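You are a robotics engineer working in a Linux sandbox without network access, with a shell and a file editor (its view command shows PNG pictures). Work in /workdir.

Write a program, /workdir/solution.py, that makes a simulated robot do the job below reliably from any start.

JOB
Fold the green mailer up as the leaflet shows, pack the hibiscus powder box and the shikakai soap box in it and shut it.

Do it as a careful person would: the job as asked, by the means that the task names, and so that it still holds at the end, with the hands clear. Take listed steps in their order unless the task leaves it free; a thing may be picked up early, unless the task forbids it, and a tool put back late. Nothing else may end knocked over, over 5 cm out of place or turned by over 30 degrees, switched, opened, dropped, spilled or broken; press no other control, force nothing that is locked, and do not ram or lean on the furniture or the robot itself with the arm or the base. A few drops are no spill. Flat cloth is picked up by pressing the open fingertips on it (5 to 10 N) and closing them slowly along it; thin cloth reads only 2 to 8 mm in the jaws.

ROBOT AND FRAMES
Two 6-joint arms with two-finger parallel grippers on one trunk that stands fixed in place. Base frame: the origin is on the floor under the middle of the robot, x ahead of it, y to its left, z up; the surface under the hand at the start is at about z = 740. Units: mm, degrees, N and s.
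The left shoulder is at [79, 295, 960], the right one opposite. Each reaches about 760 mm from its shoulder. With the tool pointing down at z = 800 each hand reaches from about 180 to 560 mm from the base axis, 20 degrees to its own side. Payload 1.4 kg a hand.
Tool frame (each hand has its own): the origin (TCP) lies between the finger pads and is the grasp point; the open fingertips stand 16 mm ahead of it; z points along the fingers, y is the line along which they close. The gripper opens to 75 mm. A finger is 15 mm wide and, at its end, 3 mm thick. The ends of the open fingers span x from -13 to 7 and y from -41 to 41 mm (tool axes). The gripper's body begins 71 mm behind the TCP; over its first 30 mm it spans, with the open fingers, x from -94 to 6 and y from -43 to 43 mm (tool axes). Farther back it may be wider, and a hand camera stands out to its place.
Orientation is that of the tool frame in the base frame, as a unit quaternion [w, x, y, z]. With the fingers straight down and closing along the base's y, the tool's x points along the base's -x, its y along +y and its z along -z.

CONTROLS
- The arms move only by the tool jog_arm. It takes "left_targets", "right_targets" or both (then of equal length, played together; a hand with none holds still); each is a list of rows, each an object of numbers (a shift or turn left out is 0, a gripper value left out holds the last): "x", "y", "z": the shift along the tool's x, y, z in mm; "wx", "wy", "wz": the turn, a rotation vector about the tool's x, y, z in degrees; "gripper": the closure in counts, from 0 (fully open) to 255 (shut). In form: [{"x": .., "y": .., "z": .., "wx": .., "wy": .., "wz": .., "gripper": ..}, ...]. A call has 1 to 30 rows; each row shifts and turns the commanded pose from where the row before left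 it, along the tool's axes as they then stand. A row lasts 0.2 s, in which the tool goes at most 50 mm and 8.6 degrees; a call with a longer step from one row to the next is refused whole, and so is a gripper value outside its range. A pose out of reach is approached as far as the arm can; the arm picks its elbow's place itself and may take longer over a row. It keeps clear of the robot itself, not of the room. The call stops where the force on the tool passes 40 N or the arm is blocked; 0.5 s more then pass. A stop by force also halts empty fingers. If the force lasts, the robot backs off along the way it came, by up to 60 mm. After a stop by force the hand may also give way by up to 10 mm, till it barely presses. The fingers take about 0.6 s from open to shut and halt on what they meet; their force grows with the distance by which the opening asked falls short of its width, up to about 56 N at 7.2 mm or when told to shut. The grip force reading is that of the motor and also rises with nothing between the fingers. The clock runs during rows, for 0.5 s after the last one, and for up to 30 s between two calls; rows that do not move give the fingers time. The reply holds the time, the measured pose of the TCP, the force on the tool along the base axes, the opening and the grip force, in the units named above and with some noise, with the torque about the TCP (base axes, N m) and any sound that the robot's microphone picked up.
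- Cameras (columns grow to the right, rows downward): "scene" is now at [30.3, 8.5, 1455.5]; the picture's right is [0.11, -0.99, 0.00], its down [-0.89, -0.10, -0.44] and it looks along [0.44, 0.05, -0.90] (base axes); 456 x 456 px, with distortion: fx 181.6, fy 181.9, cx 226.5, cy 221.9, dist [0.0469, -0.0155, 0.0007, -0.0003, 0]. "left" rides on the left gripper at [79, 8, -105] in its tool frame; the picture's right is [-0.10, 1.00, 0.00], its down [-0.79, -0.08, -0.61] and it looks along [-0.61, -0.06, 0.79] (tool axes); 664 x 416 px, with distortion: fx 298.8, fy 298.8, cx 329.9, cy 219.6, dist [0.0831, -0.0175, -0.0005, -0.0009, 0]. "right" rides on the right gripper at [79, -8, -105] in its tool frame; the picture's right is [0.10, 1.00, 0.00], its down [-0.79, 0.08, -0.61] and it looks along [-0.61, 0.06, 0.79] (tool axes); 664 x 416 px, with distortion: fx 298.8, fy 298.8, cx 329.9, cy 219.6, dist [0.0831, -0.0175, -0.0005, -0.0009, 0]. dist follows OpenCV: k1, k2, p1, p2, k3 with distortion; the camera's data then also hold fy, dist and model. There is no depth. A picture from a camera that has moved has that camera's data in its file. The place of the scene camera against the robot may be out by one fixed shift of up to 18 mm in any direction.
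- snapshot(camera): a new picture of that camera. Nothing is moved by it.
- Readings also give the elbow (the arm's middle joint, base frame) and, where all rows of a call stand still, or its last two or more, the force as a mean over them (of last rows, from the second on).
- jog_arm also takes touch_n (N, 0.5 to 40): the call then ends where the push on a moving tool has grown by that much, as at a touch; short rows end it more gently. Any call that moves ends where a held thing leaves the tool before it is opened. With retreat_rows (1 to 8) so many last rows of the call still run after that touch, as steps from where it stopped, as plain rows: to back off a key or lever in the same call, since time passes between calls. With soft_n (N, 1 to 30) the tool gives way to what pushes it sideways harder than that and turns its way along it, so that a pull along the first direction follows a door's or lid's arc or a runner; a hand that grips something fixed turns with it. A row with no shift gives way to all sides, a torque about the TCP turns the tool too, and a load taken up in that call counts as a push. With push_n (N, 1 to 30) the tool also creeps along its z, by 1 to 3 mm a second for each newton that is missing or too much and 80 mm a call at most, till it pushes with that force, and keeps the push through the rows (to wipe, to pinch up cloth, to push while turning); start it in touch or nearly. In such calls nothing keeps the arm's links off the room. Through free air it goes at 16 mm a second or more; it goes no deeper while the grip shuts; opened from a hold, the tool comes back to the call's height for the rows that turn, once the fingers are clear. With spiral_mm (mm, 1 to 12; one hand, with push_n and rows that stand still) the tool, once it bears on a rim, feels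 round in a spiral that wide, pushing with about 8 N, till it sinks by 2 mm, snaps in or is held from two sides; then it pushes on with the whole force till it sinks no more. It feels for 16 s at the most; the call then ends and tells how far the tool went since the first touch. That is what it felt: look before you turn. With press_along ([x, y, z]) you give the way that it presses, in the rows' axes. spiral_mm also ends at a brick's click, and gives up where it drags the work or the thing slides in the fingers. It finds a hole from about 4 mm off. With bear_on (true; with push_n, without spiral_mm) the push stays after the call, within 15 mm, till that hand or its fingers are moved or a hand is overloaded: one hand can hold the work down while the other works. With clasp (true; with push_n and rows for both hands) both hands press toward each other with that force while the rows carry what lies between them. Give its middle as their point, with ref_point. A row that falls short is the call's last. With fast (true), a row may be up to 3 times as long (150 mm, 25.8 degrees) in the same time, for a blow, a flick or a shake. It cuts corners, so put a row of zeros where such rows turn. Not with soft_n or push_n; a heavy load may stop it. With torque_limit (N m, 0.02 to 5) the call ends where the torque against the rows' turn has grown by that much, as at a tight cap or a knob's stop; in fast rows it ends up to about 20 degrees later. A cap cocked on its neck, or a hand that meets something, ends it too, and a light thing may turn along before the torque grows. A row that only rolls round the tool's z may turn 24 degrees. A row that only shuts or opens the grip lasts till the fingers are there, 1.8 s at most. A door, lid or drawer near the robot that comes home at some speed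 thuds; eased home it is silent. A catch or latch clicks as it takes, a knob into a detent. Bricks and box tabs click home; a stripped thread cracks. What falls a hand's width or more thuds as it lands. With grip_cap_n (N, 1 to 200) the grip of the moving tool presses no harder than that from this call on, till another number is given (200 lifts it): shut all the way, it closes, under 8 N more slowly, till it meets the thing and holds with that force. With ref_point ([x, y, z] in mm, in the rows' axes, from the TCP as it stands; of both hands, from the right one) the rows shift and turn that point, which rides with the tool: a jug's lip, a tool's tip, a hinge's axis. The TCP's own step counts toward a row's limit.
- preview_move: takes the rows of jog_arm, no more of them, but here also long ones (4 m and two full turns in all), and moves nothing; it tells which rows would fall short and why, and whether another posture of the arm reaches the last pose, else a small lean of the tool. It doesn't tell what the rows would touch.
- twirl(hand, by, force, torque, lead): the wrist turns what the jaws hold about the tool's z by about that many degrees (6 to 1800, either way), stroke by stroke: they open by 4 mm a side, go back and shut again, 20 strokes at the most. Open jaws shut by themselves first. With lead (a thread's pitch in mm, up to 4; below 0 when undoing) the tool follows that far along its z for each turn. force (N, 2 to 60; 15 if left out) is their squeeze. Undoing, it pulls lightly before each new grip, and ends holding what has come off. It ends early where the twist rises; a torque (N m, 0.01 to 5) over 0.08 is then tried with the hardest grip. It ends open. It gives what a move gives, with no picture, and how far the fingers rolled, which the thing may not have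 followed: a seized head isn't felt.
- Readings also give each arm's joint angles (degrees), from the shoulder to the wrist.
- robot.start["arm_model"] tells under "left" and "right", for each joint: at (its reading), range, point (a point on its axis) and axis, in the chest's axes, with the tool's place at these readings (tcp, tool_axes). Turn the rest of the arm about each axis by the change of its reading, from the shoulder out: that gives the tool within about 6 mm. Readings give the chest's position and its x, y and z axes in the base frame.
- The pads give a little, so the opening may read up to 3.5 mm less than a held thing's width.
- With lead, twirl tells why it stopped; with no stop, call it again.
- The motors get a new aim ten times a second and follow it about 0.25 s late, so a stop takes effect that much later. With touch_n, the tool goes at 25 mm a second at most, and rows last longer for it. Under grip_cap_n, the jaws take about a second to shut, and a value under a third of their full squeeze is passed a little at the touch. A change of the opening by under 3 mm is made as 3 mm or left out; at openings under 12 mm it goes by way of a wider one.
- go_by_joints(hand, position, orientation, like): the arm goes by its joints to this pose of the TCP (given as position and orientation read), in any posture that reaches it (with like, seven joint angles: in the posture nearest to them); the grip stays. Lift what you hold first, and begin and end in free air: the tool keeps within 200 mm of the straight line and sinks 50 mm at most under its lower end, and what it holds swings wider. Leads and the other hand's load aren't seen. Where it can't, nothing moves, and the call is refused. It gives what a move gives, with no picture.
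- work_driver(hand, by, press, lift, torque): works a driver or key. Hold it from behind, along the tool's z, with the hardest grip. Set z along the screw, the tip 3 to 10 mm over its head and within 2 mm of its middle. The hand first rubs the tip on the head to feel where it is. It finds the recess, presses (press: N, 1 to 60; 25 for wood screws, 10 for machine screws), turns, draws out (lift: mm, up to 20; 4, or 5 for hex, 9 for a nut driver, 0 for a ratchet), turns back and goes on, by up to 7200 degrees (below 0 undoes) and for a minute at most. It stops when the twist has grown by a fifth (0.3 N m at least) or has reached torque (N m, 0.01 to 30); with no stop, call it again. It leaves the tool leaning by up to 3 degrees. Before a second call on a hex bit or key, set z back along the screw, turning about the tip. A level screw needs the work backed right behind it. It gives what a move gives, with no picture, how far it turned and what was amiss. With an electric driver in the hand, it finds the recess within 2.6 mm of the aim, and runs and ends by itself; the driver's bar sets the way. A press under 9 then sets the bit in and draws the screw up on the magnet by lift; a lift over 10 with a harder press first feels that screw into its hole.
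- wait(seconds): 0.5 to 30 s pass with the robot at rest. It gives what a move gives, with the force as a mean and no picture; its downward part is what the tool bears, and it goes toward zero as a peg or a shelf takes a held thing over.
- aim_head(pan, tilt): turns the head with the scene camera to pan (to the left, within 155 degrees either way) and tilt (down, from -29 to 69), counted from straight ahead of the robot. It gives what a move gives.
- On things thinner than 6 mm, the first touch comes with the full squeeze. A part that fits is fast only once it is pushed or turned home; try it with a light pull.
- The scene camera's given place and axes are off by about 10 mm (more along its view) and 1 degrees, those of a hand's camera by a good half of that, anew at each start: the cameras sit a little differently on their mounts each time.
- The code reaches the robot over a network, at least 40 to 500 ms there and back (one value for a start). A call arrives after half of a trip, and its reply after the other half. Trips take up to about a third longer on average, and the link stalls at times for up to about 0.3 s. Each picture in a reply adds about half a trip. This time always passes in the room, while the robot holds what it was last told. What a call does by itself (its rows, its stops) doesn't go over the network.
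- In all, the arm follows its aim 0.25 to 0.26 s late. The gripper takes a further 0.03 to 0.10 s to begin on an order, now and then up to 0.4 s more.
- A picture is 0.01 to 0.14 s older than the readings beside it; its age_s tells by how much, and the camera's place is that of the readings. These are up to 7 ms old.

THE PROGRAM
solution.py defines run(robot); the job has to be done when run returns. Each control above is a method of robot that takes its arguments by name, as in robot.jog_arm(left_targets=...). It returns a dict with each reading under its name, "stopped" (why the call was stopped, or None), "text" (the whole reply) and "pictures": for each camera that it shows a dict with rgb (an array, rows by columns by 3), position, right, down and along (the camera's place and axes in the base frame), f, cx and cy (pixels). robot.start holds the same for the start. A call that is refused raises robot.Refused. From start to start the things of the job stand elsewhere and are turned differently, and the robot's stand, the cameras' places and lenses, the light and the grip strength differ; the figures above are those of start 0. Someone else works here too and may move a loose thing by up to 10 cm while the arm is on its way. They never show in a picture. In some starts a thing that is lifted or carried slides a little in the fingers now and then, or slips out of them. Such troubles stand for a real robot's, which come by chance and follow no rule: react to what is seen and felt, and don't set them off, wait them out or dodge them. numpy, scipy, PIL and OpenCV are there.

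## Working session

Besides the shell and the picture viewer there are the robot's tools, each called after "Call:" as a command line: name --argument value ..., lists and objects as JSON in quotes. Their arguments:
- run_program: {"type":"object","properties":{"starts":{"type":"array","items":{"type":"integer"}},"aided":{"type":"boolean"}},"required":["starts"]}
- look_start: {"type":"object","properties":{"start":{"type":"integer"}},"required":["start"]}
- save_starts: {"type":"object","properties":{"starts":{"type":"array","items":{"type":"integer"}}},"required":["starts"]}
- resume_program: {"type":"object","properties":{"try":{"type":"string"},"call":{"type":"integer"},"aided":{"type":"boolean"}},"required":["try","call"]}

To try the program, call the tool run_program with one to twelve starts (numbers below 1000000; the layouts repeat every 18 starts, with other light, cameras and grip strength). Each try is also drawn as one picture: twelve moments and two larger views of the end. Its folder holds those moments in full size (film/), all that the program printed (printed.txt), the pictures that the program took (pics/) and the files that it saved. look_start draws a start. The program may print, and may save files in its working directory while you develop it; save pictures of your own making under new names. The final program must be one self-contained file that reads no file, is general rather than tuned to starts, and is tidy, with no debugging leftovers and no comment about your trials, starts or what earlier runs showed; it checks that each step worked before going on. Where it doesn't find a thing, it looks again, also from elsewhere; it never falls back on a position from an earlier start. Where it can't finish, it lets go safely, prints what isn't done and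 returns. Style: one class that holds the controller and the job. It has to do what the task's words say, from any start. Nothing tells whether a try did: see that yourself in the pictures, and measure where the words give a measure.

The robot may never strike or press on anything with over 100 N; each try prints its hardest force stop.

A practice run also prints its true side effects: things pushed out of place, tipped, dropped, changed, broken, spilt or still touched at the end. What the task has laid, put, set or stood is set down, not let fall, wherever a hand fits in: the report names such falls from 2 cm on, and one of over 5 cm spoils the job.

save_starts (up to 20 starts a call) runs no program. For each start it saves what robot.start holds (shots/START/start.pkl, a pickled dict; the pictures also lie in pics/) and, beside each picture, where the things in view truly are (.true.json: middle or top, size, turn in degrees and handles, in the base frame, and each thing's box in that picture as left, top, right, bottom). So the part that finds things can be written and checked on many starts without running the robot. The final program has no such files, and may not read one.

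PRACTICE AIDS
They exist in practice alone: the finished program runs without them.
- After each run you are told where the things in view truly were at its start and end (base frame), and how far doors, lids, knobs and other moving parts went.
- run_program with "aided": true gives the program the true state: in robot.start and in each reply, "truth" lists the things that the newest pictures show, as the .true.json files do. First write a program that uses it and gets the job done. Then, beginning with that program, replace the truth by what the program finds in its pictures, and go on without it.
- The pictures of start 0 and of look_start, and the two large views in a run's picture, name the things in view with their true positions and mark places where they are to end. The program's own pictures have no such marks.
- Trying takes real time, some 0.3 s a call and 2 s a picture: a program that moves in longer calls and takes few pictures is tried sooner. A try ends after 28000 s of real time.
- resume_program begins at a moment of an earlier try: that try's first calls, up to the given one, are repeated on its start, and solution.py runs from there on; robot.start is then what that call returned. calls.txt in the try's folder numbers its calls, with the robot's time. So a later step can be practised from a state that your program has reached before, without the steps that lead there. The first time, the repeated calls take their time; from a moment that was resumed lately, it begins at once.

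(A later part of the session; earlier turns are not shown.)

```bash
cd /workdir && cat src/f_folding.py
```

```text
    # -------------------------------------------------------------------------------- folding

    def pry(self, name, hinge, out, length, tool, tilts, dwell):
        """Lifts a flat panel a little, so that a finger fits under it.

        One fingertip holds the card down just past the hinge, the other catches the panel's edge, and
        the hand tips over the first.
        """
        hand, axis, outer = self.worker, np.cross(out, Z), np.sign(tool[:, 1] @ out)
        hinge, wide = np.r_[hinge, CARD], length + 9

        def on(place, width, tilt=-2.5, force=0 * Z, share=0.33, **more):
            """The inner fingertip at a place; the outer one bears a share of the force."""
            return Way(place, spin(axis, tilt) @ tool, force, low_corner(tool, -outer * width / 2),
                       torque=np.cross(share * width * out, force), **more)

        self.approach(hand, on(hinge + 50 * Z, wide, opening=wide))
        for shift in (0, -5, 5):
            place = hinge + shift * out
            self.move(hand, on(place + 9 * Z, wide, opening=wide), cap=200)
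            self.settle(hand)
            self.move(hand, on(place - 4 * Z, wide), on(place, wide, force=-19 * Z), step=6)
            self.move(hand, *[on(place, length - 3, force=-19 * Z - out, opening=length - 5)] * 5, cap=22)
            self.grip(hand, length - 14, rows=4, cap=10)
            width = self.opening(hand, length - 3)
            if length - 12 < width < length + 1:
                break
            self.move(hand, on(place, width), on(place + 16 * Z, width), step=8)
        else:
            raise Setback('the edge of the card could not be caught')
        pivot = hinge + out * (length + 1.5 - width)
        for tilt in tilts:
            self.move(hand, on(pivot, width, tilt - 2.5, -17 * Z, 0, opening=length - 20, folds={name: tilt}), turn=2)
            if self.reading[hand + '_gripper_force'] < 2.5 and self.script is None:
                break
        else:
            self.dwell(dwell)
        self.grip(hand, FULL_OPENING, rows=2)
        tipped = spin(axis, tilt - 2.5)
        self.move(hand, on(pivot + tipped @ (8 * Z + 3 * out), width, tilt - 2.5, folds={name: 10}),
                  on(pivot + tipped @ (25 * Z + 8 * out) + 20 * Z, width, tilt - 2.5))
        self.look(hand)

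    def take_edge(self, name, hinge, out, length, tool, rise):
        """Pinches a panel that has risen by some degrees, with a tool that would stand upright at 90.

        A low one is first scooped up to 25 degrees. Gives its angle and the pinch's distance from the hinge.
        """
        hand, axis, hinge = self.worker, np.cross(out, Z), np.r_[hinge, CARD / 2]
        angle, depth = max(rise, 25), min(23, (length * cos_sin(rise)[1] - CARD) / cos_sin(25)[1])
        raised, tool = spin(axis, angle), spin(axis, angle - 90) @ tool
        point = low_corner(tool, -15 * np.sign(tool[:, 1] @ raised[:, 2]))
        if rise < 20:
            edge = hinge + out * length * cos_sin(rise)[0]
            self.approach(hand, Way(edge + 8 * out + 50 * Z, tool, point=point, opening=30),
                          Way(edge + 8 * out + 6 * Z, tool, point=point))
            self.move(hand, Way(edge + 8 * out, tool, -1.5 * Z, point),
                      Way(edge - out * (depth + 2), tool, -Z - out, point), step=6)
        else:
            clear = hinge + spin(axis, rise) @ (out * (length + 12) - 11 * Z)
            self.approach(hand, Way(clear + 25 * (out + Z), tool, point=point, opening=30), Way(clear, tool, point=point))
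        inside = hinge + raised @ out * (length - depth)
        self.move(hand, Way(inside - raised @ Z * CARD / 2, tool, point=point, folds={name: angle}), step=6)
        self.pinch(hand, Way(inside, tool, point=point * [1, 0, 1]))
        return angle, length - depth

    def raise_front(self):
        """Folds the front wall well past upright, so that it springs back to stand."""
        hand, hinge, tool = self.worker, np.array([22, -56.5, CARD / 2]), leaning(30)
        if self.fold('front') < 6:
            self.look(hand)
            self.pry('front', hinge[:2], -Y, 63, DOWN, (15, 27), 30)
            self.require(self.fold('front') > 6, 'the front wall did not lift')
        start, radius = self.take_edge('front', hinge[:2], -Y, 63, tool, self.fold('front'))

        def turned_to(angle, effort=0.0, opening=None, radius=radius + 3):
            place = hinge - spin(-X, angle) @ Y * radius
            force = -np.interp(angle, [100, 110], [6, 8]) * effort * Z
            return Way(place, spin(-X, angle - 90) @ tool, force, opening=opening, folds={'front': angle},
                       torque=np.cross(hinge - place, force) - 260 * effort * X)

        for angles in np.array_split(np.linspace(start + 7, 147, 13), 3):
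            self.move(hand, *[turned_to(angle, 1) for angle in angles], turn=4)
        self.check_card(hand)
        self.dwell(30)
        self.move(hand, *[turned_to(86 + 61 * share, share) for share in (0.75, 0.5, 0.25, 0)])
        self.move(hand, turned_to(86, opening=30), turned_to(86), turned_to(86), turned_to(86, radius=115))

    def raise_back(self):
        """Swings the lid, and with it the back wall, up by a wing while the helper holds the blank down."""
        hand, helper, out = self.worker, self.helper, np.array(cos_sin(-25))
        at, flat = np.array([136, 178]) - 16 * out, self.fold('back') < 30

        def scooping(depth, angle, off, opening=None):
            return astride('wingR', {'wingR': angle}, at + (16 - depth) * out, -25, 27 - angle, off, opening=opening)

        def swung(back, wing, azimuth, force=0, opening=None, away=0):
            way = astride('wingR', {'back': back, 'wingR': wing}, at + away * np.array(cos_sin(azimuth)), azimuth,
                          force=-force * Z, point=TIP / 2, opening=opening)
            return way._replace(tool=astride('wingR', {'back': min(back, 78 + 0.4 * back), 'wingR': wing}, at, azimuth).tool)

        if flat:
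            if self.fold('wingR') < 5:
                self.look(hand)
                self.pry('wingR', (82, 186), X, 54, leaning(30, 90), (15, 25, 31), 5)
                self.require(self.fold('wingR') > 5, 'the wing did not lift')
            self.hold_down((-45, 20), spin(X, 20) @ leaning(20) @ spin(Z, -10))
            self.look(hand)
            rise = self.fold('wingR')
            near = scooping(-10, rise, 6, 22)
            self.approach(hand, near._replace(place=near.place + 50 * Z), near)
            self.move(hand, scooping(9, rise, 7), step=6)
            self.move(hand, scooping(11, 27, 9), scooping(24, 27, 8), step=8)
            self.pinch(hand, scooping(24, 27, 0), cap=10)
            self.move(hand, swung(15, 27, -22), swung(30, 25, -10), swung(45, 22, 3), swung(60, 18, 15),
                      swung(75, 12, 25), swung(90, 5, 28, 1), swung(92, 5, 28, 5), step=14, turn=6)
            self.check_card(hand)
            self.lift_off(helper, 30)
            self.hold_down((-200, 0), leaning(35))
        else:
            self.hold_down((-200, 0), leaning(35))
            folds = self.fold('back'), self.fold('wingR'), 28
            self.approach(hand, swung(*folds, opening=40, away=70), swung(*folds, away=45))
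            self.move(hand, swung(*folds), step=10)
            self.pinch(hand, swung(*folds), cap=10)
        self.move(hand, swung(105, 0, 28, 4), swung(120, -5, 26, 4), swung(135, -10, 24, 4), swung(145, -10, 22, 4),
                  swung(156, -10, 22, 4), step=10, turn=6)
        self.check_card(hand)
        self.dwell(30)
        self.move(hand, swung(145, -10, 22, 3), swung(120, -5, 26, 2), swung(100, 0, 28), swung(86, 0, 28), step=14)
        self.move(hand, *[swung(84, 0, 28, opening=40)] * 2, swung(84, 0, 28, away=70), cap=200)
        self.lift_off(helper, 70)

    def hold_down(self, at, tool):
        place = np.r_[at, CARD]
        self.approach(self.helper, Way(place + 65 * Z, tool, opening=0), Way(place + 11 * Z, tool))
        self.move(self.helper, Way(place - 8 * Z, tool), Way(place, tool, -14 * Z), step=8)
        self.holding.add(self.helper)

    def hold_front(self, force):
        """The helper pins the mailer to the table by its front wall, leaning out of the worker's way."""
        self.take_front(self.helper, -42, leaning(42))
        height = self.reached(self.helper)[2]
        self.move(self.helper, *[self.front_grip(-42, leaning(42), height, force=f) for f in (force / 2, force)], step=5)
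        self.look(self.worker)

    def push_ear(self, wall):
        """Pushes an ear far in from behind with the shut fingers, so that it springs back square."""
        hand, name, back = self.worker, wall + ' earR', wall == 'back'

        def behind(angle, off=7, push=0.0, down=0.0, up=0, wall_angle=None):
            late = np.clip((angle - 50) / 65, 0, 1)
            folds = {wall: wall_angle or (86 - 6 * late if back else 89), name: angle}
            if back:
                at, tool = (131.9, 78.5 + 5 * late), along_side(33 + 30 * late, 23 + 21 * late)
            else:
                at, tool = (126.9, -96.5), along_side(33, 18 - 8 * late)
            return Way(on_card(name, folds, *at, -off) + up * np.array([0.5, 0, 1.2]), tool,
                       push * panel_frames(folds)[name][0][:, 2] - back * down * Z, opening=0, folds={name: angle})

        first = behind(0, 22, wall_angle=self.fold(wall))._replace(folds={})
        self.approach(hand, first._replace(place=first.place + [22, 0, 54]), first)
        self.move(hand, behind(0), behind(15, push=1.5), behind(30, push=1.5), step=8)
        self.move(hand, *[behind(angle, push=1.5, down=angle / 120) for angle in (45, 60, 75, 90)], step=8, turn=4)
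        self.move(hand, *[behind(angle, 5, 1.5, 1) for angle in (105, 120, 135, 150)], step=6, turn=4)
        self.dwell(20)
        self.move(hand, behind(130, push=1, down=1), behind(110, push=0.6, down=1), behind(90, push=0.3), behind(78),
                  behind(75, 16), behind(75, 16, up=50), step=12)
        self.expect({name: 88})

    def fold_ears(self):
        self.hold_front(15)
        for wall in ('back', 'front'):
            if self.fold(wall + ' earR') < EAR_IN:
                self.push_ear(wall)
        self.let_go(self.helper)

    def nudge_back(self):
        """Pushes the lid forward and lets it come back slowly, which leaves the back wall more upright."""
        def behind(angle, off=8, x=105, up=0):
            return Way(on_card('back', {'back': angle}, x, 186, -off) + up * Z, along_side(30, 10), opening=0)

        hand, start = self.worker, self.fold('back')
        self.fly(hand, behind(start, 30, 190, 20))
        self.move(hand, behind(start, 30))
        self.move(hand, behind(start), behind(88), behind(99), step=6)
        self.move(hand, behind(90), behind(83), behind(78), step=4)
        self.move(hand, behind(78, 20), behind(78, 20, 190, 20))
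        self.expect({'back': 84})

    def crease_side(self):
        """Takes a side by its free edge and folds its outer wall, which then stays half way up."""
        hand, rise = self.worker, self.fold('outerR') + self.fold('topR') + self.fold('innerR')
        _, radius = self.take_edge('innerR', (163.1, -5), X, 62.2, along_side(90, 30), rise)

        def bent(angles, force=0.0, opening=None, radius=radius):
            tool, folds = along_side(sum(angles), 30), side_angles(*angles)
            return Way(on_card('innerR', folds, 163.1 + radius, -5), tool, force * spin(-Y, sum(angles)) @ Z,
                       low_corner(tool), opening, folds=folds)

        most, rest = np.array([82, 4, 18]), np.array([40, 0, 5])
        self.move(hand, *[bent((outer, 5, 20), 1.5) for outer in (12, 30, 50, 70)], bent(most, 1.5), turn=4, step=12)
        self.check_card(hand)
        self.dwell(5)
        self.move(hand, *[bent(rest + (most - rest) * share, share) for share in (0.75, 0.5, 0.25, 0)], step=15)
        self.move(hand, bent(rest, opening=30), bent(rest), bent(rest), bent(rest, radius=78), step=10)
        self.look(hand)

    def roll_side(self):
        """Pushes a side up and rolls it over the ears with one finger, till the jaws straddle the wall.

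        A side that is already bent far over is pushed up by its outer wall instead.
        """
        hand, start = self.worker, (self.fold('outerR'), self.fold('topR'), self.fold('innerR'))

        def pushing(angles, tilt, opening, force=(0, 0), radius=40, off=0, panel='innerR'):
            tool, folds, finger = along_side(tilt, 28), side_angles(*angles), -1 if panel == 'innerR' else 1
            point = low_corner(tool, finger * np.sign(tool[0, 1]) * (opening / 2 + 1))
            return Way(on_card(panel, folds, PANELS[panel].hinge[0] + radius, 3, -CARD / 2 - off), tool,
                       np.array([force[0], 0, force[1]]), point, opening, folds=folds)

        def raising(outer, tilt, force=0, off=0):
            return pushing((outer, *start[1:]), tilt, 55, (-force, 0), 48, off, 'outerR')

        def tucking(top, inner):
            reach = 95.5 - on_card('innerR', side_angles(90, top, inner), 207.1, 0, -CARD / 2)[0]
            return pushing((90, top, inner), 90, reach, (0, -3), 44)

        if start[1] + start[2] < 60:
            near = pushing(start, 28, 20, off=22)
            ways = [pushing(start, 28, 20), pushing(((start[0] + 90) / 2, 5, 18), 45, 40, (-1, 0)),
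                    pushing((90, 10, 22), 60, 60, (-2, -1)), pushing((90, 35, 35), 75, 75, (-2, -3)),
                    pushing((90, 55, 45), 88, 75, (-1, -4))]
        else:
            near = raising(start[0], 33, off=18)
            ways = [raising(start[0], 33), raising((start[0] + 90) / 2, 42, 2), raising(90, 52, 4), raising(90, 80, 3)]
        self.approach(hand, near._replace(place=near.place + [25, 0, 40]), near)
        self.move(hand, *ways, step=9, turn=5)
        self.move(hand, *[tucking(*angles) for angles in ((65, 55), (72, 65), (78, 75)) for _ in range(3)], step=5)

    def on_wall(self, opening, height=26, force=0):
        tool = along_side(90, 28)
        return Way(np.array([90.6, 3, height]), tool, -force * Z, low_corner(tool), opening,
                   folds=side_angles(90, 82, 98))

    def seat_side(self):
        """Squeezes the double wall shut and strokes it down till both tabs have clicked.

        The grip is light, for the outer finger has to slide before the inner wall can sink.
        """
        hand, on_wall = self.worker, self.on_wall
        for stroke, squeeze in enumerate((13, 13, 16, 10, 13)):
            if stroke:
                self.move(hand, *[self.goal[hand]._replace(opening=20)] * 2, on_wall(20, 48), *[on_wall(12, 48)] * 2,
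                          on_wall(12), step=8, cap=200)
            self.move(hand, *[on_wall(0)] * 8, cap=200)
            self.require(6 < self.opening(hand, 8.7) < 12, 'the side wall is not in the jaws')
            self.move(hand, *[on_wall(0)] * 6, cap=squeeze)
            start = self.reached(hand)[2]
            for force in (12, 18, 22, 25, 28, 31):
                self.move(hand, *[on_wall(None, start, force)] * 2, step=3)
                if self.reached(hand)[2] < 21 or (self.clicks >= 2 and force >= 22):
                    break
            self.move(hand, *[on_wall(None, self.reached(hand)[2] + 4)] * 2, step=6)
            if stroke and self.clicks >= 2:
                break
        self.move(hand, *[self.goal[hand]._replace(opening=26)] * 3, on_wall(26, 110), cap=200)

    def fold_side(self):
        def rise():
            return self.fold('outerR') + self.fold('topR') + self.fold('innerR')

        self.hold_front(18)
        if self.fold('outerR') > STANDING:
            self.clicks = 2
            self.approach(self.worker, self.on_wall(26, 110), self.on_wall(26, 80))
            self.move(self.worker, self.on_wall(26), step=12)
        else:
            if self.fold('back') < 83:
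                self.nudge_back()
            if self.fold('outerR') < 20:
                for _ in range(2):
                    if rise() < 6:
                        self.pry('innerR', (163.1, 0), X, 62.2, leaning(26, 90), (15, 25, 33), 3)
                self.require(5 < rise() < 60, 'the side did not lift')
                self.crease_side()
                self.require(self.fold('outerR') > 20, 'the side did not stay up')
            if self.fold('back') < 83:
                self.nudge_back()
            self.clicks = 0
            self.roll_side()
        self.seat_side()
        if self.clicks >= 2:
            self.clicked.add('R' if self.flip > 0 else 'L')
        self.expect({'back': 89, 'back earR': 90, 'front earR': 90})
        self.let_go(self.helper)

    def locked(self, side):
        """A side that is not held by its tabs springs half way down again."""
        return side in self.clicked and self.angles['outer' + side] > STANDING

    def is_packed(self, name):
        return name in self.packed

    def pack(self, name, slot):
        """Brings a box in under the standing lid and slides it to the back, out of the tuck flap's way."""
        hand = self.worker

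        def at(height, y=3):
            return Way(np.array([slot, y, CARD + height]), leaning(PACKING_LEAN, 90), point=PAD_CENTRE)

        def deliver():
            self.approach(hand, at(130, y=-70), at(105, y=-15), at(90, y=-4))
            self.set_down(hand, name, at, at(10, y=11)._replace(force=Y))
            self.move(hand, at(90, y=-4), at(130, y=-70), step=15)

        if self.script is not None:
            return deliver()
        for _ in range(3):
            self.locate_box(name)
            self.rest(self.helper)
            grips = self.box_grips(name, [hand], [PACKING_LEAN])
            if grips:
                self.transfer(name, grips[0], deliver)
                self.rest(hand)
                return self.spot_boxes(self.view('scene'))
            self.park(name, np.full_like(self.room.things, -100), [hand])
        raise Setback(f'the {name} cannot be gripped')

    def crease_flap(self, name, at, azimuth, most, effort):
        """Pinches a flap of the standing lid and bends it, so that it stays about half way in.

        effort gives the force and the torque for a place of the fingers.
        """
        hand, start, rest = self.worker, self.fold(name), 0.56 * most
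        lid = {'back': self.fold('back'), 'lid': self.fold('lid')}

        def bent(angle, share=0.0, away=0, opening=None):
            way = astride(name, {**lid, name: angle}, at + away * np.array(cos_sin(azimuth)), azimuth, opening=opening)
            force, torque = effort(way.place)
            return way._replace(force=share * force, torque=share * torque)

        self.approach(hand, bent(start, away=62, opening=36), bent(start, away=33))
        self.move(hand, bent(start), step=10)
        self.pinch(hand, bent(start))
        self.move(hand, bent(start + 15, 0.8), *[bent(angle, 1) for angle in np.linspace(start + 25, most, 8)], turn=4)
        self.check_card(hand)
        self.dwell(4)
        self.move(hand, bent((most + rest) / 2, 0.5), bent(rest), bent(rest, opening=36), bent(rest), bent(rest),
                  bent(rest, away=48), turn=5)
        self.look(hand)
        self.require(self.fold(name) > 25, 'a flap did not stay bent')

    def squeeze_flap(self, name, hinge, inward, edge, lean, torque):
        """Folds a half bent flap over with one finger while the other stands behind the lid.

        Stops at 138 degrees and gives the function that makes the ways for further angles.
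        """
        hand, start = self.worker, self.fold(name)
        rotation, origin = panel_frames(self.mirrored(self.angles))['lid']
        cos_lean, sin_lean = cos_sin(lean)
        tool = rotation @ pointing(inward * cos_lean - edge * sin_lean,
                                   (edge * cos_lean + inward * sin_lean) * (1 if name == 'tuck' else -1))

        def squeezed(angle, effort=0.0, gap=1, radius=44, away=0, opening=None):
            c, s = cos_sin(angle)
            height, depth = radius * s - CARD / 2 * c, -radius * c - CARD / 2 * s - 6 * sin_lean - away
            opening = opening or height + CARD / 2 + gap
            return Way(rotation @ (hinge + inward * depth + Z * (height - opening / 2)) + origin, tool,
                       rotation @ (inward * s + Z * max(c, 0)) * effort * torque / radius, opening=opening,
                       folds={name: angle})

        first = min(start, 85)
        self.approach(hand, squeezed(first, gap=10, away=45), squeezed(first, gap=10, away=16))
        self.move(hand, *[squeezed(angle, np.interp(angle, [start, start + 35], [0.1, 0.9]), 10)
                          for angle in np.linspace(first, 90, 5)], step=5)
        self.move(hand, squeezed(102, 1, 8), squeezed(114, 1, 5), squeezed(126, 1), step=4)
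        self.move(hand, *[squeezed(138, 1)] * 3, step=4, cap=20)
        return squeezed

    def fold_wing(self):
        hand = self.worker
        self.hold_front(15)
        if self.fold('wingR') < 35:
            self.crease_flap('wingR', np.array([114, 182]), 35, 102, lambda place: (0 * Z, -190 * Z))
        squeezed = self.squeeze_flap('wingR', np.array([82, 183, 0]), -X, Y, 25, 200)
        self.move(hand, *[squeezed(150, 1, radius=42)] * 2, *[squeezed(153, 1, radius=40)] * 4, step=4)
        self.dwell(25)
        self.move(hand, *[way for way in (squeezed(150, 0.8, radius=42), squeezed(135, 0.6), squeezed(125, 0.4, 4),
                                          squeezed(116, 0.3, opening=54)) for _ in range(2)], step=6, cap=200)
        self.move(hand, squeezed(100, opening=54), squeezed(80, opening=54), step=2)
        self.move(hand, squeezed(80, away=45, opening=54))
        self.expect({'wingR': 92})
        self.let_go(self.helper)

    def on_lid(self, angle, off=1.5, force=0):
        return Way(LID_HINGE + spin(X, angle) @ [-45, off, 75], spin(Y, -35) @ spin(X, 10) @ DOWN, -force * Z,
                   opening=0, folds={'lid': angle})

    def lower_lid(self):
        """Lowers the lid with the tuck flap squeezed under it, and lets the flap spring against the front wall.

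        The flap is not folded flat, for it is its spring that keeps the lid down. Under a lid that
        already leans there is no room to pin the front wall. The helper is left on the lid.
        """
        hand, helper, push = self.worker, self.helper, 1.2 * Y - 3 * Z
        pinned = self.fold('lid') < 7 or self.fold('tuck') < 30
        if pinned:
            self.hold_front(15)
        if self.fold('tuck') < 30:
            self.crease_flap('tuck', np.array([57, 264.7]), 45, 76,
                             lambda place: (push, 215 * X + np.cross(([0, 57, 174] - place) * (Y + Z), push)))
        held = self.squeeze_flap('tuck', np.array([20, 229.3, 0]), -Y, X, 40, 215 * pinned)(138)
        start = self.fold('lid')

        def lowered(angle, effort=0.0, opening=None, away=0, up=0, tuck=130):
            tool = spin(X, angle - start) @ held.tool
            place = LID_HINGE + spin(X, angle - start) @ (held.place - LID_HINGE + up * Y) - away * tool[:, 2]
            force = spin(X, angle) @ [0, -np.interp(angle, [0, 25], [1, 2.8]), -np.interp(angle, [0, 45], [5, 1.5])]
            return Way(place, tool, effort * force, opening=opening, folds={'lid': angle, 'tuck': tuck})

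        self.loose_grip = True
        self.move(hand, lowered(start, 0.7 * pinned), step=4)
        self.holding.add(hand)
        if pinned:
            self.let_go(helper)
            self.rest(helper)
        for angle in np.linspace(start, TUCKED, 11)[1:]:
            self.move(hand, lowered(angle, min(1, (angle - start) / (0.7 * abs(start) + 1))), turn=3)
        self.approach(helper, self.on_lid(TUCKED, 60), self.on_lid(TUCKED, 14))
        self.move(helper, self.on_lid(TUCKED, 0, 3), step=4)
        self.move(hand, *[lowered(TUCKED, 0, held.opening + 8, 0, 4)] * 2, lowered(TUCKED, 0, None, 25, 4, 110),
                  lowered(TUCKED, 0, None, 50, 4, 103), lowered(TUCKED, 0, None, 55, 35, 103), step=6)
        self.loose_grip = False

    def shut(self):
        """Gets the tuck flap in behind the front wall, then presses the lid home."""
        helper, on_lid, start = self.helper, self.on_lid, self.fold('lid')
        if start < TUCKED:
            self.lower_lid()
        else:
            self.approach(helper, on_lid(start, 60), on_lid(start, 14))
        self.move(helper, *[on_lid(angle, 0, force) for angle, force in ((75, 4), (83, 5)) if angle > start],
                  on_lid(90, 0, 7), *[on_lid(92, 0, 12)] * 2, step=4)
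        self.dwell(30)
        self.move(helper, on_lid(90, 0, 3), on_lid(88), on_lid(80), step=2)
        self.move(helper, on_lid(80, 60))
        self.expect({'lid': 91, 'tuck': 89})

    # ------------------------------------------------------------------------------- the job

    def stages(self):
        def folded(least, *names):
            return lambda: all(self.angles[name] >= least for name in names)

        def sided(action, flip):
            return Variant(flip, 'right' if flip > 0 else 'left', action)

        def ears(side):
            return 'back ear' + side, 'front ear' + side

        sides, walls = (('right', 'R', 1), ('left', 'L', -1)), ('front', 'back', 'lid')
        return [
            Stage('the front wall is not up', folded(74, 'front'), ('front', 'front earR', 'front earL'),
                  [Variant(flip, hand, self.raise_front) for flip, hand in product((1, -1), SIDE)]),
            Stage('the back wall is not up', folded(74, 'back'), (*walls, *ears('R'), *ears('L'), 'wingR', 'wingL'),
                  [sided(self.raise_back, flip) for flip in (1, -1)]),
            *[Stage(f'the {word} ears are not in', folded(EAR_IN, *ears(side)), (*walls, *ears('R'), *ears('L')),
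                    [sided(self.fold_ears, flip)]) for word, side, flip in sides],
            *[Stage(f'the {word} side is not locked', partial(self.locked, side),
                    (*walls, *ears(side), 'outer' + side, 'top' + side, 'inner' + side),
                    [sided(self.fold_side, flip)]) for word, side, flip in sides],
            *[Stage(f'the {name} is not packed', partial(self.is_packed, name), ('lid',),
                    [Variant(1, hand, partial(self.pack, name, slot)) for hand in SIDE])
              for name, slot in zip(BOXES, (30, -32))],
            *[Stage(f'the {word} wing is not in', folded(83, 'wing' + side), ('lid', 'wing' + side),
                    [sided(self.fold_wing, flip)]) for word, side, flip in sides],
            Stage('the lid is not shut', folded(86, 'lid'), ('lid', 'tuck'),
                  [sided(self.shut, flip) for flip in (1, -1)])]

    def attempt(self, stage):
        """Tries a stage till a look shows it done."""
        self.moving, trouble = stage.folds, 'it did not hold'
        for attempt in range(ATTEMPTS + 1):
            try:
                if attempt:
                    self.look()
                if stage.done():
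                    return
                if attempt < ATTEMPTS:
                    self.flip, self.worker, action = self.prepare(stage)
                    self.rest(self.helper)
                    action()
            except Setback as setback:
                trouble = str(setback)
                self.recover()
        raise Setback(trouble)

    def begin(self):
        self.survey()
        self.calibrate()
        self.foresee(self.stages())

    def do(self):
        left = self.stages()
        try:
            self.begin()
            while left:
                self.later_zones.pop(left[0].title, None)
                self.attempt(left[0])
                left.pop(0)
        except Setback as setback:
            print(f'Not finished ({setback}):', '; '.join(stage.title for stage in left))
        self.recover()
```

```bash
cd /workdir && cat src/c_control.py
```

```text
# ---------------------------------------------------------------------------------- control

# A waypoint in the mailer's frame: the tool's point (tool frame) is to be at place and to put force
# and torque (N mm) on what it touches; opening sets the jaws; folds is how the card then stands.
Way = namedtuple('Way', 'place tool force point opening torque folds',
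                 defaults=(np.zeros(3), TIP, None, np.zeros(3), {}))
# The same without the mirror, as a rehearsal notes it; without a tcp the hand goes to rest.
Moment = namedtuple('Moment', 'hand tcp tool place force torque opening angles', defaults=[None] * 7)
Variant = namedtuple('Variant', 'flip worker action')
Stage = namedtuple('Stage', 'title done folds variants')

REST = {hand: inverse(hand, np.array([250, 295.0 * side, 1010]), DOWN)[0] for hand, side in SIDE.items()}
TALLEST_THING = TABLE + 280
POSE_STEP = np.array([20, 20, 7.5])
POSES = np.mgrid[220:641:20, -360:281:20, -180:180:7.5].transpose(1, 2, 3, 0)
AMPLE, HOPELESS = 14.0, -6.0                              # leeway, in degrees or in steps of 2 mm
GRABS = np.array([(194, 0), (-194, 0), (105, 186), (-105, 186), (0, 257), (0, 30),
                  (116, 88), (-116, 88), (116, -88), (-116, -88)], float)
PAD_CENTRE = np.array([0, 0, 10.0])
PACKING_LEAN = 31
LID_HINGE = np.array([0, 57, 64.4])
EAR_IN, STANDING, TUCKED = 81, 80, 66                     # degrees of an ear, a side and the lid
ATTEMPTS = 8
SIDE_SHAPES = [(90, 82, 98)] + [(outer, top, inner) for outer in range(4, 70, 8)
                                for top, inner in ((0, 12), (15, 25), (28, 48), (39, 70), (50, 65))]


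class Setback(Exception):
    """A step did not go as it should."""


def at_poses(field, poses):
    """Interpolates a field that is given on POSES."""
    index = (poses - POSES[0, 0, 0]) / POSE_STEP
    index[..., :2] = np.clip(index[..., :2], 0, np.array(field.shape[:2]) - 1)
    return map_coordinates(field, np.moveaxis(index, -1, 0), order=1, mode='grid-wrap')


def placed(points, poses):
    """Points of the mailer's frame in the base frame, for one pose or for each of several."""
    yaw, centre = on_table(poses)
    return points @ np.swapaxes(yaw, -1, -2) + centre[..., None, :]


def intrusion(zone, name, poses):
    """How far a box at each pose reaches into a zone."""
    outline = np.array([(x, y, 0) for x, y in product((-0.5, 0, 0.5), repeat=2)]) * BOXES[name]
    return on_map(zone, placed(outline, poses)).max(-1)


def dragged(poses, grabs, pulls):
    """Where the flat blank gets to when a fingertip on it at grabs is drawn by pulls (base frame)."""
    def rotated(yaw, v):
        c, s = cos_sin(yaw)
        return np.stack([c * v[..., 0] - s * v[..., 1], s * v[..., 0] + c * v[..., 1]], -1)

    yaw, lever = poses[..., 2], grabs - [0, 65]
    for _ in range(5):
        arm = rotated(yaw, lever)
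        moment = arm[..., 0] * pulls[..., 1] - arm[..., 1] * pulls[..., 0]
        yaw = yaw + np.degrees(0.138 * moment / (17000 + norm(lever)**2))
    finger = poses[..., :2] + rotated(poses[..., 2], grabs)
    return np.concatenate([finger + 0.9 * pulls - rotated(yaw, grabs), yaw[..., None]], -1), finger


def blend(a, b, share):
    return a @ from_vector(share * to_vector(a.T @ b))


def leaning(lean, heading=0):
    """Fingers down, but pointing lean degrees toward the heading; the camera trails."""
    return spin(Z, heading) @ spin(Y, -lean) @ DOWN


def along_side(angle, lean):
    """Fingers pointing inward along a side wall that stands at an angle, leaning toward the lid."""
    return spin(Y, 90 - angle) @ leaning(lean, 90)


def low_corner(tool, y=0):
    """The lower corner of a fingertip that is y from the middle, in the tool frame."""
    return TIP + [-5.5 * np.sign(round(tool[2, 0], 2)), y, 0]


def astride(name, angles, at, azimuth, tilt=0, off=0, **more):
    """Fingers on either face of a panel, come in from an azimuth of the flat blank."""
    out = spin(Z, azimuth) @ X
    across = np.cross(out, Z)
    tool = panel_frames(angles)[name][0] @ spin(across, tilt) @ pointing(-out, across)
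    return Way(on_card(name, angles, *at, off), tool, folds=angles, **more)


def side_angles(outer, top, inner):
    return {'outerR': outer, 'topR': top, 'innerR': inner}


class MailerJob:
    """Drives the robot through the job.

    Steps are written for the mailer's right side, with one hand as the worker and the other as its
    helper; flip = -1 mirrors them. While script is a list they are only rehearsed into it.
    """

    def __init__(self, robot):
        self.robot, self.reading = robot, robot.start
        self.random = np.random.default_rng(0)
        self.errors = {hand: ERROR_MEAN for hand in SIDE}
        self.aim = {hand: self.measured(hand) for hand in SIDE}
        self.bias = {hand: np.zeros(3) for hand in SIDE}
        self.jaws = {hand: FULL_OPENING for hand in SIDE}
        self.goal = {}
        self.holding = set()
        self.loose_grip = False                           # the jaws only wedge the card, so they may seem empty
        self.load = {hand: None for hand in SIDE}
        self.clicks = 0
        self.flip, self.worker, self.script = 1, 'right', None
        self.pose, self.angles = None, {name: 0.0 for name in FOLDS}
        self.moving, self.clicked = (), set()
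        self.boxes, self.packed = {}, set()
        self.room, self.scene_camera, self.wood, self.later_zones = None, None, {}, {}

    # ------------------------------------------------------------------------ readings, frames

    def call(self, control, **arguments):
        try:
            self.reading = getattr(self.robot, control)(**arguments)
        except self.robot.Refused as refusal:
            raise Setback(f'{control} was refused: {refusal}') from None
        self.clicks += sum(line.count('click') for line in self.reading['text'].splitlines()
                           if line.startswith('heard'))
        short = max((float(amount) for amounts in re.findall(r'short by ([\d.]+) mm and ([\d.]+)', self.reading['text'])
                     for amount in amounts), default=0)
        if self.reading['stopped'] or short > 5:
            self.aim = {hand: self.measured(hand) for hand in SIDE}
            raise Setback(self.reading['stopped'] or 'a move fell short')

    def measured(self, hand):
        w, x, y, z = self.reading[hand + '_orientation']
        return np.array(self.reading[hand + '_position'], float), Rotation.from_quat([x, y, z, w]).as_matrix()

    def joints(self, hand):
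        return inverse(hand, *self.measured(hand))[0]

    def opening(self, hand, rehearsed):
        return self.reading[hand + '_opening'] if self.script is None else rehearsed

    def require(self, condition, trouble):
        if self.script is None and not condition:
            raise Setback(trouble)

    @property
    def helper(self):
        return OTHER[self.worker]

    def mirrored(self, angles):
        """Folds as the steps see them, and back."""
        swap = {'R': 'L', 'L': 'R'} if self.flip < 0 else {}
        return {name[:-1] + swap.get(name[-1], name[-1]): angle for name, angle in angles.items()}

    def fold(self, name):
        return self.mirrored(self.angles)[name]

    def expect(self, folds):
        self.angles = {**self.angles, **self.mirrored(folds)}

    def moment(self, hand, way):
        across = np.array([self.flip, 1, 1])
        return Moment(hand, (way.place - way.tool @ way.point) * across,
                      way.tool * across[:, None] * [1, self.flip, 1], way.place * across,
                      way.force * across, way.torque * across * self.flip, self.jaws[hand], self.angles)

    def from_base(self, place, tool):
        """A place and an orientation of the base frame as the steps see them."""
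        yaw, centre = on_table(self.pose)
        across = np.array([self.flip, 1, 1])
        return (place - centre) @ yaw * across, yaw.T @ tool * across[:, None] * [1, self.flip, 1]

    def reached(self, hand):
        """Where the working point of the hand's last waypoint really is."""
        if self.script is not None:
            return self.goal[hand].place
        tcp, tool = self.from_base(*true_pose(hand, self.errors[hand], self.joints(hand)))
        return tcp + tool @ self.goal[hand].point

    # --------------------------------------------------------------------------------- moving

    def postures(self, moment, poses):
        """Joint readings for a moment, their margin, and the command that also gives its force.

        The joints are springs, so a force is a deflection.
        """
        yaw, centre = on_table(poses)
        q, margin = readings_for(moment.hand, self.errors[moment.hand], centre + yaw @ moment.tcp,
                                 yaw @ moment.tool)
        chain = forward(moment.hand, q)
        load = joint_torques(chain, chain.tcp + yaw @ (moment.place - moment.tcp), yaw @ moment.force,
                             yaw @ moment.torque)
        return q, margin, q + np.degrees(load / STIFFNESS)

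    def joints_for(self, hand, way):
        _, margin, command = self.postures(self.moment(hand, way), self.pose)
        self.require(margin > HOPELESS, 'a pose is out of reach')
        return np.clip(command, LIMITS[:, 0] + 1, LIMITS[:, 1] - 1)

    def note(self, hand, way):
        self.goal[hand] = way
        self.expect(way.folds)
        if way.opening is not None:
            self.jaws[hand] = float(np.clip(way.opening, 0, FULL_OPENING))
            if way.opening > 12:
                self.holding.discard(hand)
        if self.script is not None:
            self.script.append(self.moment(hand, way))

    def play(self, hand, rows, cap=None):
        """Sends rows of (TCP, orientation, opening or None), given as the readings would be."""
        options, targets, aims, sources = {} if cap is None else {'grip_cap_n': cap}, [], [self.aim[hand]], []
        for source, (tcp, tool, opening) in enumerate(rows):
            shift, turn = tcp - aims[-1][0], to_vector(aims[-1][1].T @ tool)
            count = int(max(norm(shift) / 48, norm(turn) / 8.4)) + 1
            for _ in range(count):
                last_tcp, last_tool = aims[-1]
                step = np.r_[shift @ last_tool, turn] / count
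                targets.append(dict(zip(('x', 'y', 'z', 'wx', 'wy', 'wz'), step.tolist())))
                if opening is not None:
                    targets[-1]['gripper'] = round(255 * (1 - opening / FULL_OPENING))
                aims.append((last_tcp + shift / count, last_tool @ from_vector(turn / count)))
                sources.append(source)
        for first in range(0, len(targets), 30):
            try:
                self.call('jog_arm', **{hand + '_targets': targets[first:first + 30]}, **options)
            except Setback as setback:
                lost = re.search(r'row (\d+).*held thing', str(setback))
                if not (lost and self.loose_grip):
                    raise
                return self.play(hand, rows[sources[first + int(lost[1]) - 1]:], cap)
            self.aim[hand] = aims[min(first + 30, len(targets))]

    def rows_to(self, hand, start, way, step, turn):
        chain = forward(hand, self.joints_for(hand, way))
        shift = chain.tcp + self.bias[hand] - start[0]
        count = max(1, int(np.ceil(max(norm(shift) / step, norm(to_vector(start[1].T @ chain.tool)) / turn))))
        opening = None if way.opening is None else self.jaws[hand]
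        return [(start[0] + shift * share, blend(start[1], chain.tool, share), opening)
                for share in np.arange(1, count + 1) / count]

    def move(self, hand, *ways, step=30, turn=8, cap=None):
        """Straight through waypoints, at most step (mm) and turn (degrees) a row."""
        rows = []
        for way in ways:
            self.note(hand, way)
            if self.script is None:
                rows += self.rows_to(hand, rows[-1] if rows else self.aim[hand], way, step, turn)
        self.play(hand, rows, cap)

    def grip(self, hand, opening, rows=3, cap=200):
        self.move(hand, *[self.goal[hand]._replace(opening=opening)] * rows, cap=cap)

    def settle(self, hand, tolerance=0.8, tries=3):
        """In free air: takes out what friction and weight leave between command and hand."""
        for _ in range(tries):
            miss = self.goal[hand].place - self.reached(hand)
            if norm(miss) < tolerance:
                break
            self.require(norm(miss) < 35, 'the hand is held up by something')
            self.bias[hand] = self.bias[hand] + 0.9 * spin(Z, self.pose[2]) @ (miss * [self.flip, 1, 1])
            self.move(hand, self.goal[hand])

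    def dwell(self, seconds):
        if self.script is None:
            self.call('wait', seconds=seconds)

    def balls(self, hand, q, opening):
        tcp, tool = true_pose(hand, self.errors[hand], q)
        return arm_balls(forward(hand, q)._replace(tcp=tcp, tool=tool), opening)

    def room_gap(self, balls, radii):
        things = np.hypot(np.maximum(on_map(self.room.things, balls), 0), np.maximum(balls[..., 2] - TALLEST_THING, 0))
        return (np.minimum(things, on_map(self.room.bounds, balls)) - radii).min(-1)

    def box_cuboids(self, without=None):
        return [(spin(Z, pose[2]), np.r_[pose[:2], TABLE + BOXES[name][2] / 2], BOXES[name] / 2)
                for name, pose in self.boxes.items() if name != without and name not in self.packed]

    def clearance(self, hand, q, opening, without=None, table=True):
        """The room that an arm and its load have at joint readings q (one a row)."""
        balls, radii = self.balls(hand, q, opening), RADII
        if self.load[hand] is not None:
            tcp, tool = true_pose(hand, self.errors[hand], q)
            balls = np.concatenate([balls, tcp[:, None] + self.load[hand] @ np.swapaxes(tool, 1, 2)], 1)
            radii = np.r_[RADII, np.full(len(self.load[hand]), 10)]
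        solids = panel_cuboids(placed_frames(self.pose, self.angles)) + self.box_cuboids(without)
        other = self.balls(OTHER[hand], self.joints(OTHER[hand]), self.jaws[OTHER[hand]])
        gap = cuboid_gap(balls, solids + TRUNK)
        gap = np.minimum(gap, (cdist(balls.reshape(-1, 3), other) - RADII).min(1).reshape(gap.shape) - 5)
        if table:
            gap = np.minimum(gap, balls[..., 2] - TABLE)
        return np.minimum((gap - radii).min(1), self.room_gap(balls, radii))

    def detours(self, hand, ends):
        """Postures to fly by: the ends drawn back, raised and set upright, and some high ones."""
        tcps, tools = [], []
        for q in ends:
            chain = forward(hand, q)
            upright = np.degrees(np.arccos(np.clip(-chain.tool[2, 2], -1, 1))) * unit(np.cross(chain.tool[:, 2], -Z))
            inward = unit((ARM_BASE[hand] - chain.tcp) * [1, 1, 0])
            for back, up, near, share in ((45, 0, 0, 0), (100, 0, 0, 0), (0, 50, 0, 0), (0, 120, 0, 0),
                                          (40, 70, 0, 0.3), (0, 130, 50, 0.5), (0, 60, 70, 0),
                                          (0, 200, 30, 0.5), (0, 200, 110, 0.8)):
                tcps.append(chain.tcp - back * chain.tool[:, 2] + up * Z + near * inward)
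                tools.append(from_vector(share * upright) @ chain.tool)
        q, margin = inverse(hand, np.array(tcps), np.array(tools))
        spread = self.random.uniform([-20, -10, 70, 20, 60, -100], [60, 45, 130, 80, 120, 100], (24, 6))
        return np.r_[q[margin > 2], spread, [REST[hand]]]

    def route(self, hand, start, end, opening):
        """Joint readings along a path that keeps clear of everything, and the room at each."""
        nodes = np.r_[[start, end], self.detours(hand, (start, end))]
        gaps = self.clearance(hand, nodes, opening)
        keep = (gaps > min(15, *gaps[:2])) | (np.arange(len(nodes)) < 2)
        nodes, gaps = nodes[keep], gaps[keep]
        balls = self.balls(hand, nodes, opening)[:, ::3]
        length = np.maximum(norm(balls[:, None] - balls).max(-1), 2 * abs(nodes[:, None] - nodes).max(-1))
        cost, legs = length + 40, {}
        while True:
            before, path = dijkstra(cost, indices=0, return_predecessors=True)[1], [1]
            while path[0] != 0:
                path.insert(0, before[path[0]])
            unseen = [leg for leg in zip(path, path[1:]) if leg not in legs]
            if not unseen:
                break
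            for a, b in unseen:
                q = np.linspace(nodes[a], nodes[b], int(length[a, b] / 14) + 2)[1:]
                gap = self.clearance(hand, q, opening)
                away = norm(self.balls(hand, q, opening)[:, None, ::3] - balls[:2]).max(-1)
                wanted = np.minimum(32, (gaps[:2] - 3 + 0.25 * away).min(1))
                legs[a, b] = q, gap
                cost[a, b] += np.sum(np.square(np.maximum(wanted - gap, 0)) + 500 * (gap < min(3, *gaps[:2]) - 3))
        legs = [legs[leg] for leg in zip(path, path[1:])]
        self.require(min(gap.min() for _, gap in legs) > min(3, *gaps[:2]) - 6, 'there is no free way for the arm')
        return legs

    def travel(self, hand, end, opening=None):
        """Flies to a posture, the slower the less room there is."""
        other = OTHER[hand]
        between = cdist(self.balls(hand, end, FULL_OPENING), self.balls(other, self.joints(other), FULL_OPENING))
        if other not in self.holding and (between - RADII - RADII[:, None]).min() < 40:
            self.rest(other)
        start = inverse(hand, *self.aim[hand])[0]
        width = max(self.reading[hand + '_opening'], opening or 0)
        rows, last = [], self.aim[hand]
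        for postures, gaps in self.route(hand, start, end, width):
            fine = np.linspace(start, postures[-1], 4 * len(postures) + 1)[1:]
            chain, start = forward(hand, fine), postures[-1]
            for i, (tcp, tool, gap) in enumerate(zip(chain.tcp, chain.tool, np.repeat(gaps, 4))):
                pace = np.clip(gap / 50, 0.4, 1)
                if i == len(fine) - 1 or norm(tcp - last[0]) > 40 * pace or norm(to_vector(last[1].T @ tool)) > 6.3 * pace + 0.4:
                    rows.append((tcp, tool, None))
                    last = tcp, tool
            if gaps[-1] < 60:
                rows.append(rows[-1])
        if opening is not None:
            rows[len(rows) // 3] = rows[len(rows) // 3][:2] + (opening,)
            self.jaws[hand] = opening
        self.bias[hand] = np.zeros(3)
        self.play(hand, rows, cap=200 if self.load[hand] is None else None)

    def fly(self, hand, way):
        self.note(hand, way)
        if self.script is None:
            self.travel(hand, self.joints_for(hand, way), None if way.opening is None else self.jaws[hand])

    def rest(self, *hands):
        for hand in hands:
            if self.script is not None:
                self.script.append(Moment(hand))
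            elif abs(inverse(hand, *self.aim[hand])[0] - REST[hand]).max() > 1:
                self.travel(hand, REST[hand], 0)

    def approach(self, hand, hover, *near):
        """Flies to hover, makes sure that the mailer is still there, and comes to rest nearer by."""
        self.fly(hand, hover)
        if self.script is None and not self.holding:
            self.require(not self.mailer_moved(), 'the mailer was moved')
        if near:
            self.move(hand, *near)
            self.settle(hand)

    def lift_off(self, hand, height):
        place, tool = self.reached(hand), self.goal[hand].tool
        self.move(hand, Way(place + 5 * Z, tool), Way(place + height * Z, tool))
        self.holding.discard(hand)

    def pinch(self, hand, way, cap=200):
        self.move(hand, way._replace(opening=0), way, way, way, step=6, cap=cap)
        self.holding.add(hand)
        self.check_card(hand)

    def check_card(self, hand):
        self.require(1.0 < self.opening(hand, CARD) < 12, 'the card is not in the jaws')

    def withdraw(self, hand):
        """Lets go of whatever the hand has and draws it out, along its fingers if it can."""
        q = self.joints(hand)
        self.holding.discard(hand)
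        tcp, tool = self.measured(hand)
        opening = self.reading[hand + '_opening']
        if self.load[hand] is None and self.clearance(hand, q[None], opening)[0] > 15:
            return
        self.load[hand] = None
        self.jaws[hand] = min(max(opening + 12, 30), FULL_OPENING) if opening > 1 else 0
        rows = [(self.aim[hand][0] + (tcp - self.aim[hand][0]) * share, blend(self.aim[hand][1], tool, share), None)
                for share in (0.25, 0.5, 0.75, 1)] + [(tcp, tool, self.jaws[hand])] * 3
        directions = unit([-tool[:, 2], Z * 0.4 - tool[:, 2], Z - tool[:, 2], Z])
        postures, margin = inverse(hand, tcp + 60 * directions, np.array([tool] * 4))
        merit = np.minimum(self.clearance(hand, postures, self.jaws[hand]), 25) + 5 * np.minimum(margin, 0)
        direction = directions[np.argmax(merit - 3 * np.arange(4))]
        self.play(hand, rows + [(tcp + direction * d, tool, None) for d in range(10, 61, 10)], cap=200)

    def recover(self):
        """Brings both hands clear and gives the arms a known command again."""
        self.loose_grip = False
        for action in (self.withdraw, self.rest, self.anchor):
            for hand in sorted(SIDE, key=lambda hand: hand in self.holding):
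                for _ in range(3):
                    try:
                        action(hand)
                        break
                    except Setback:
                        continue

    def anchor(self, hand):
        if abs(self.joints(hand) - REST[hand]).max() < 20:
            chain = forward(hand, REST[hand])
            self.call('go_by_joints', hand=hand, position=chain.tcp.tolist(),
                      orientation=np.roll(Rotation.from_matrix(chain.tool).as_quat(), 1).tolist())
            self.aim[hand] = chain.tcp, chain.tool
```

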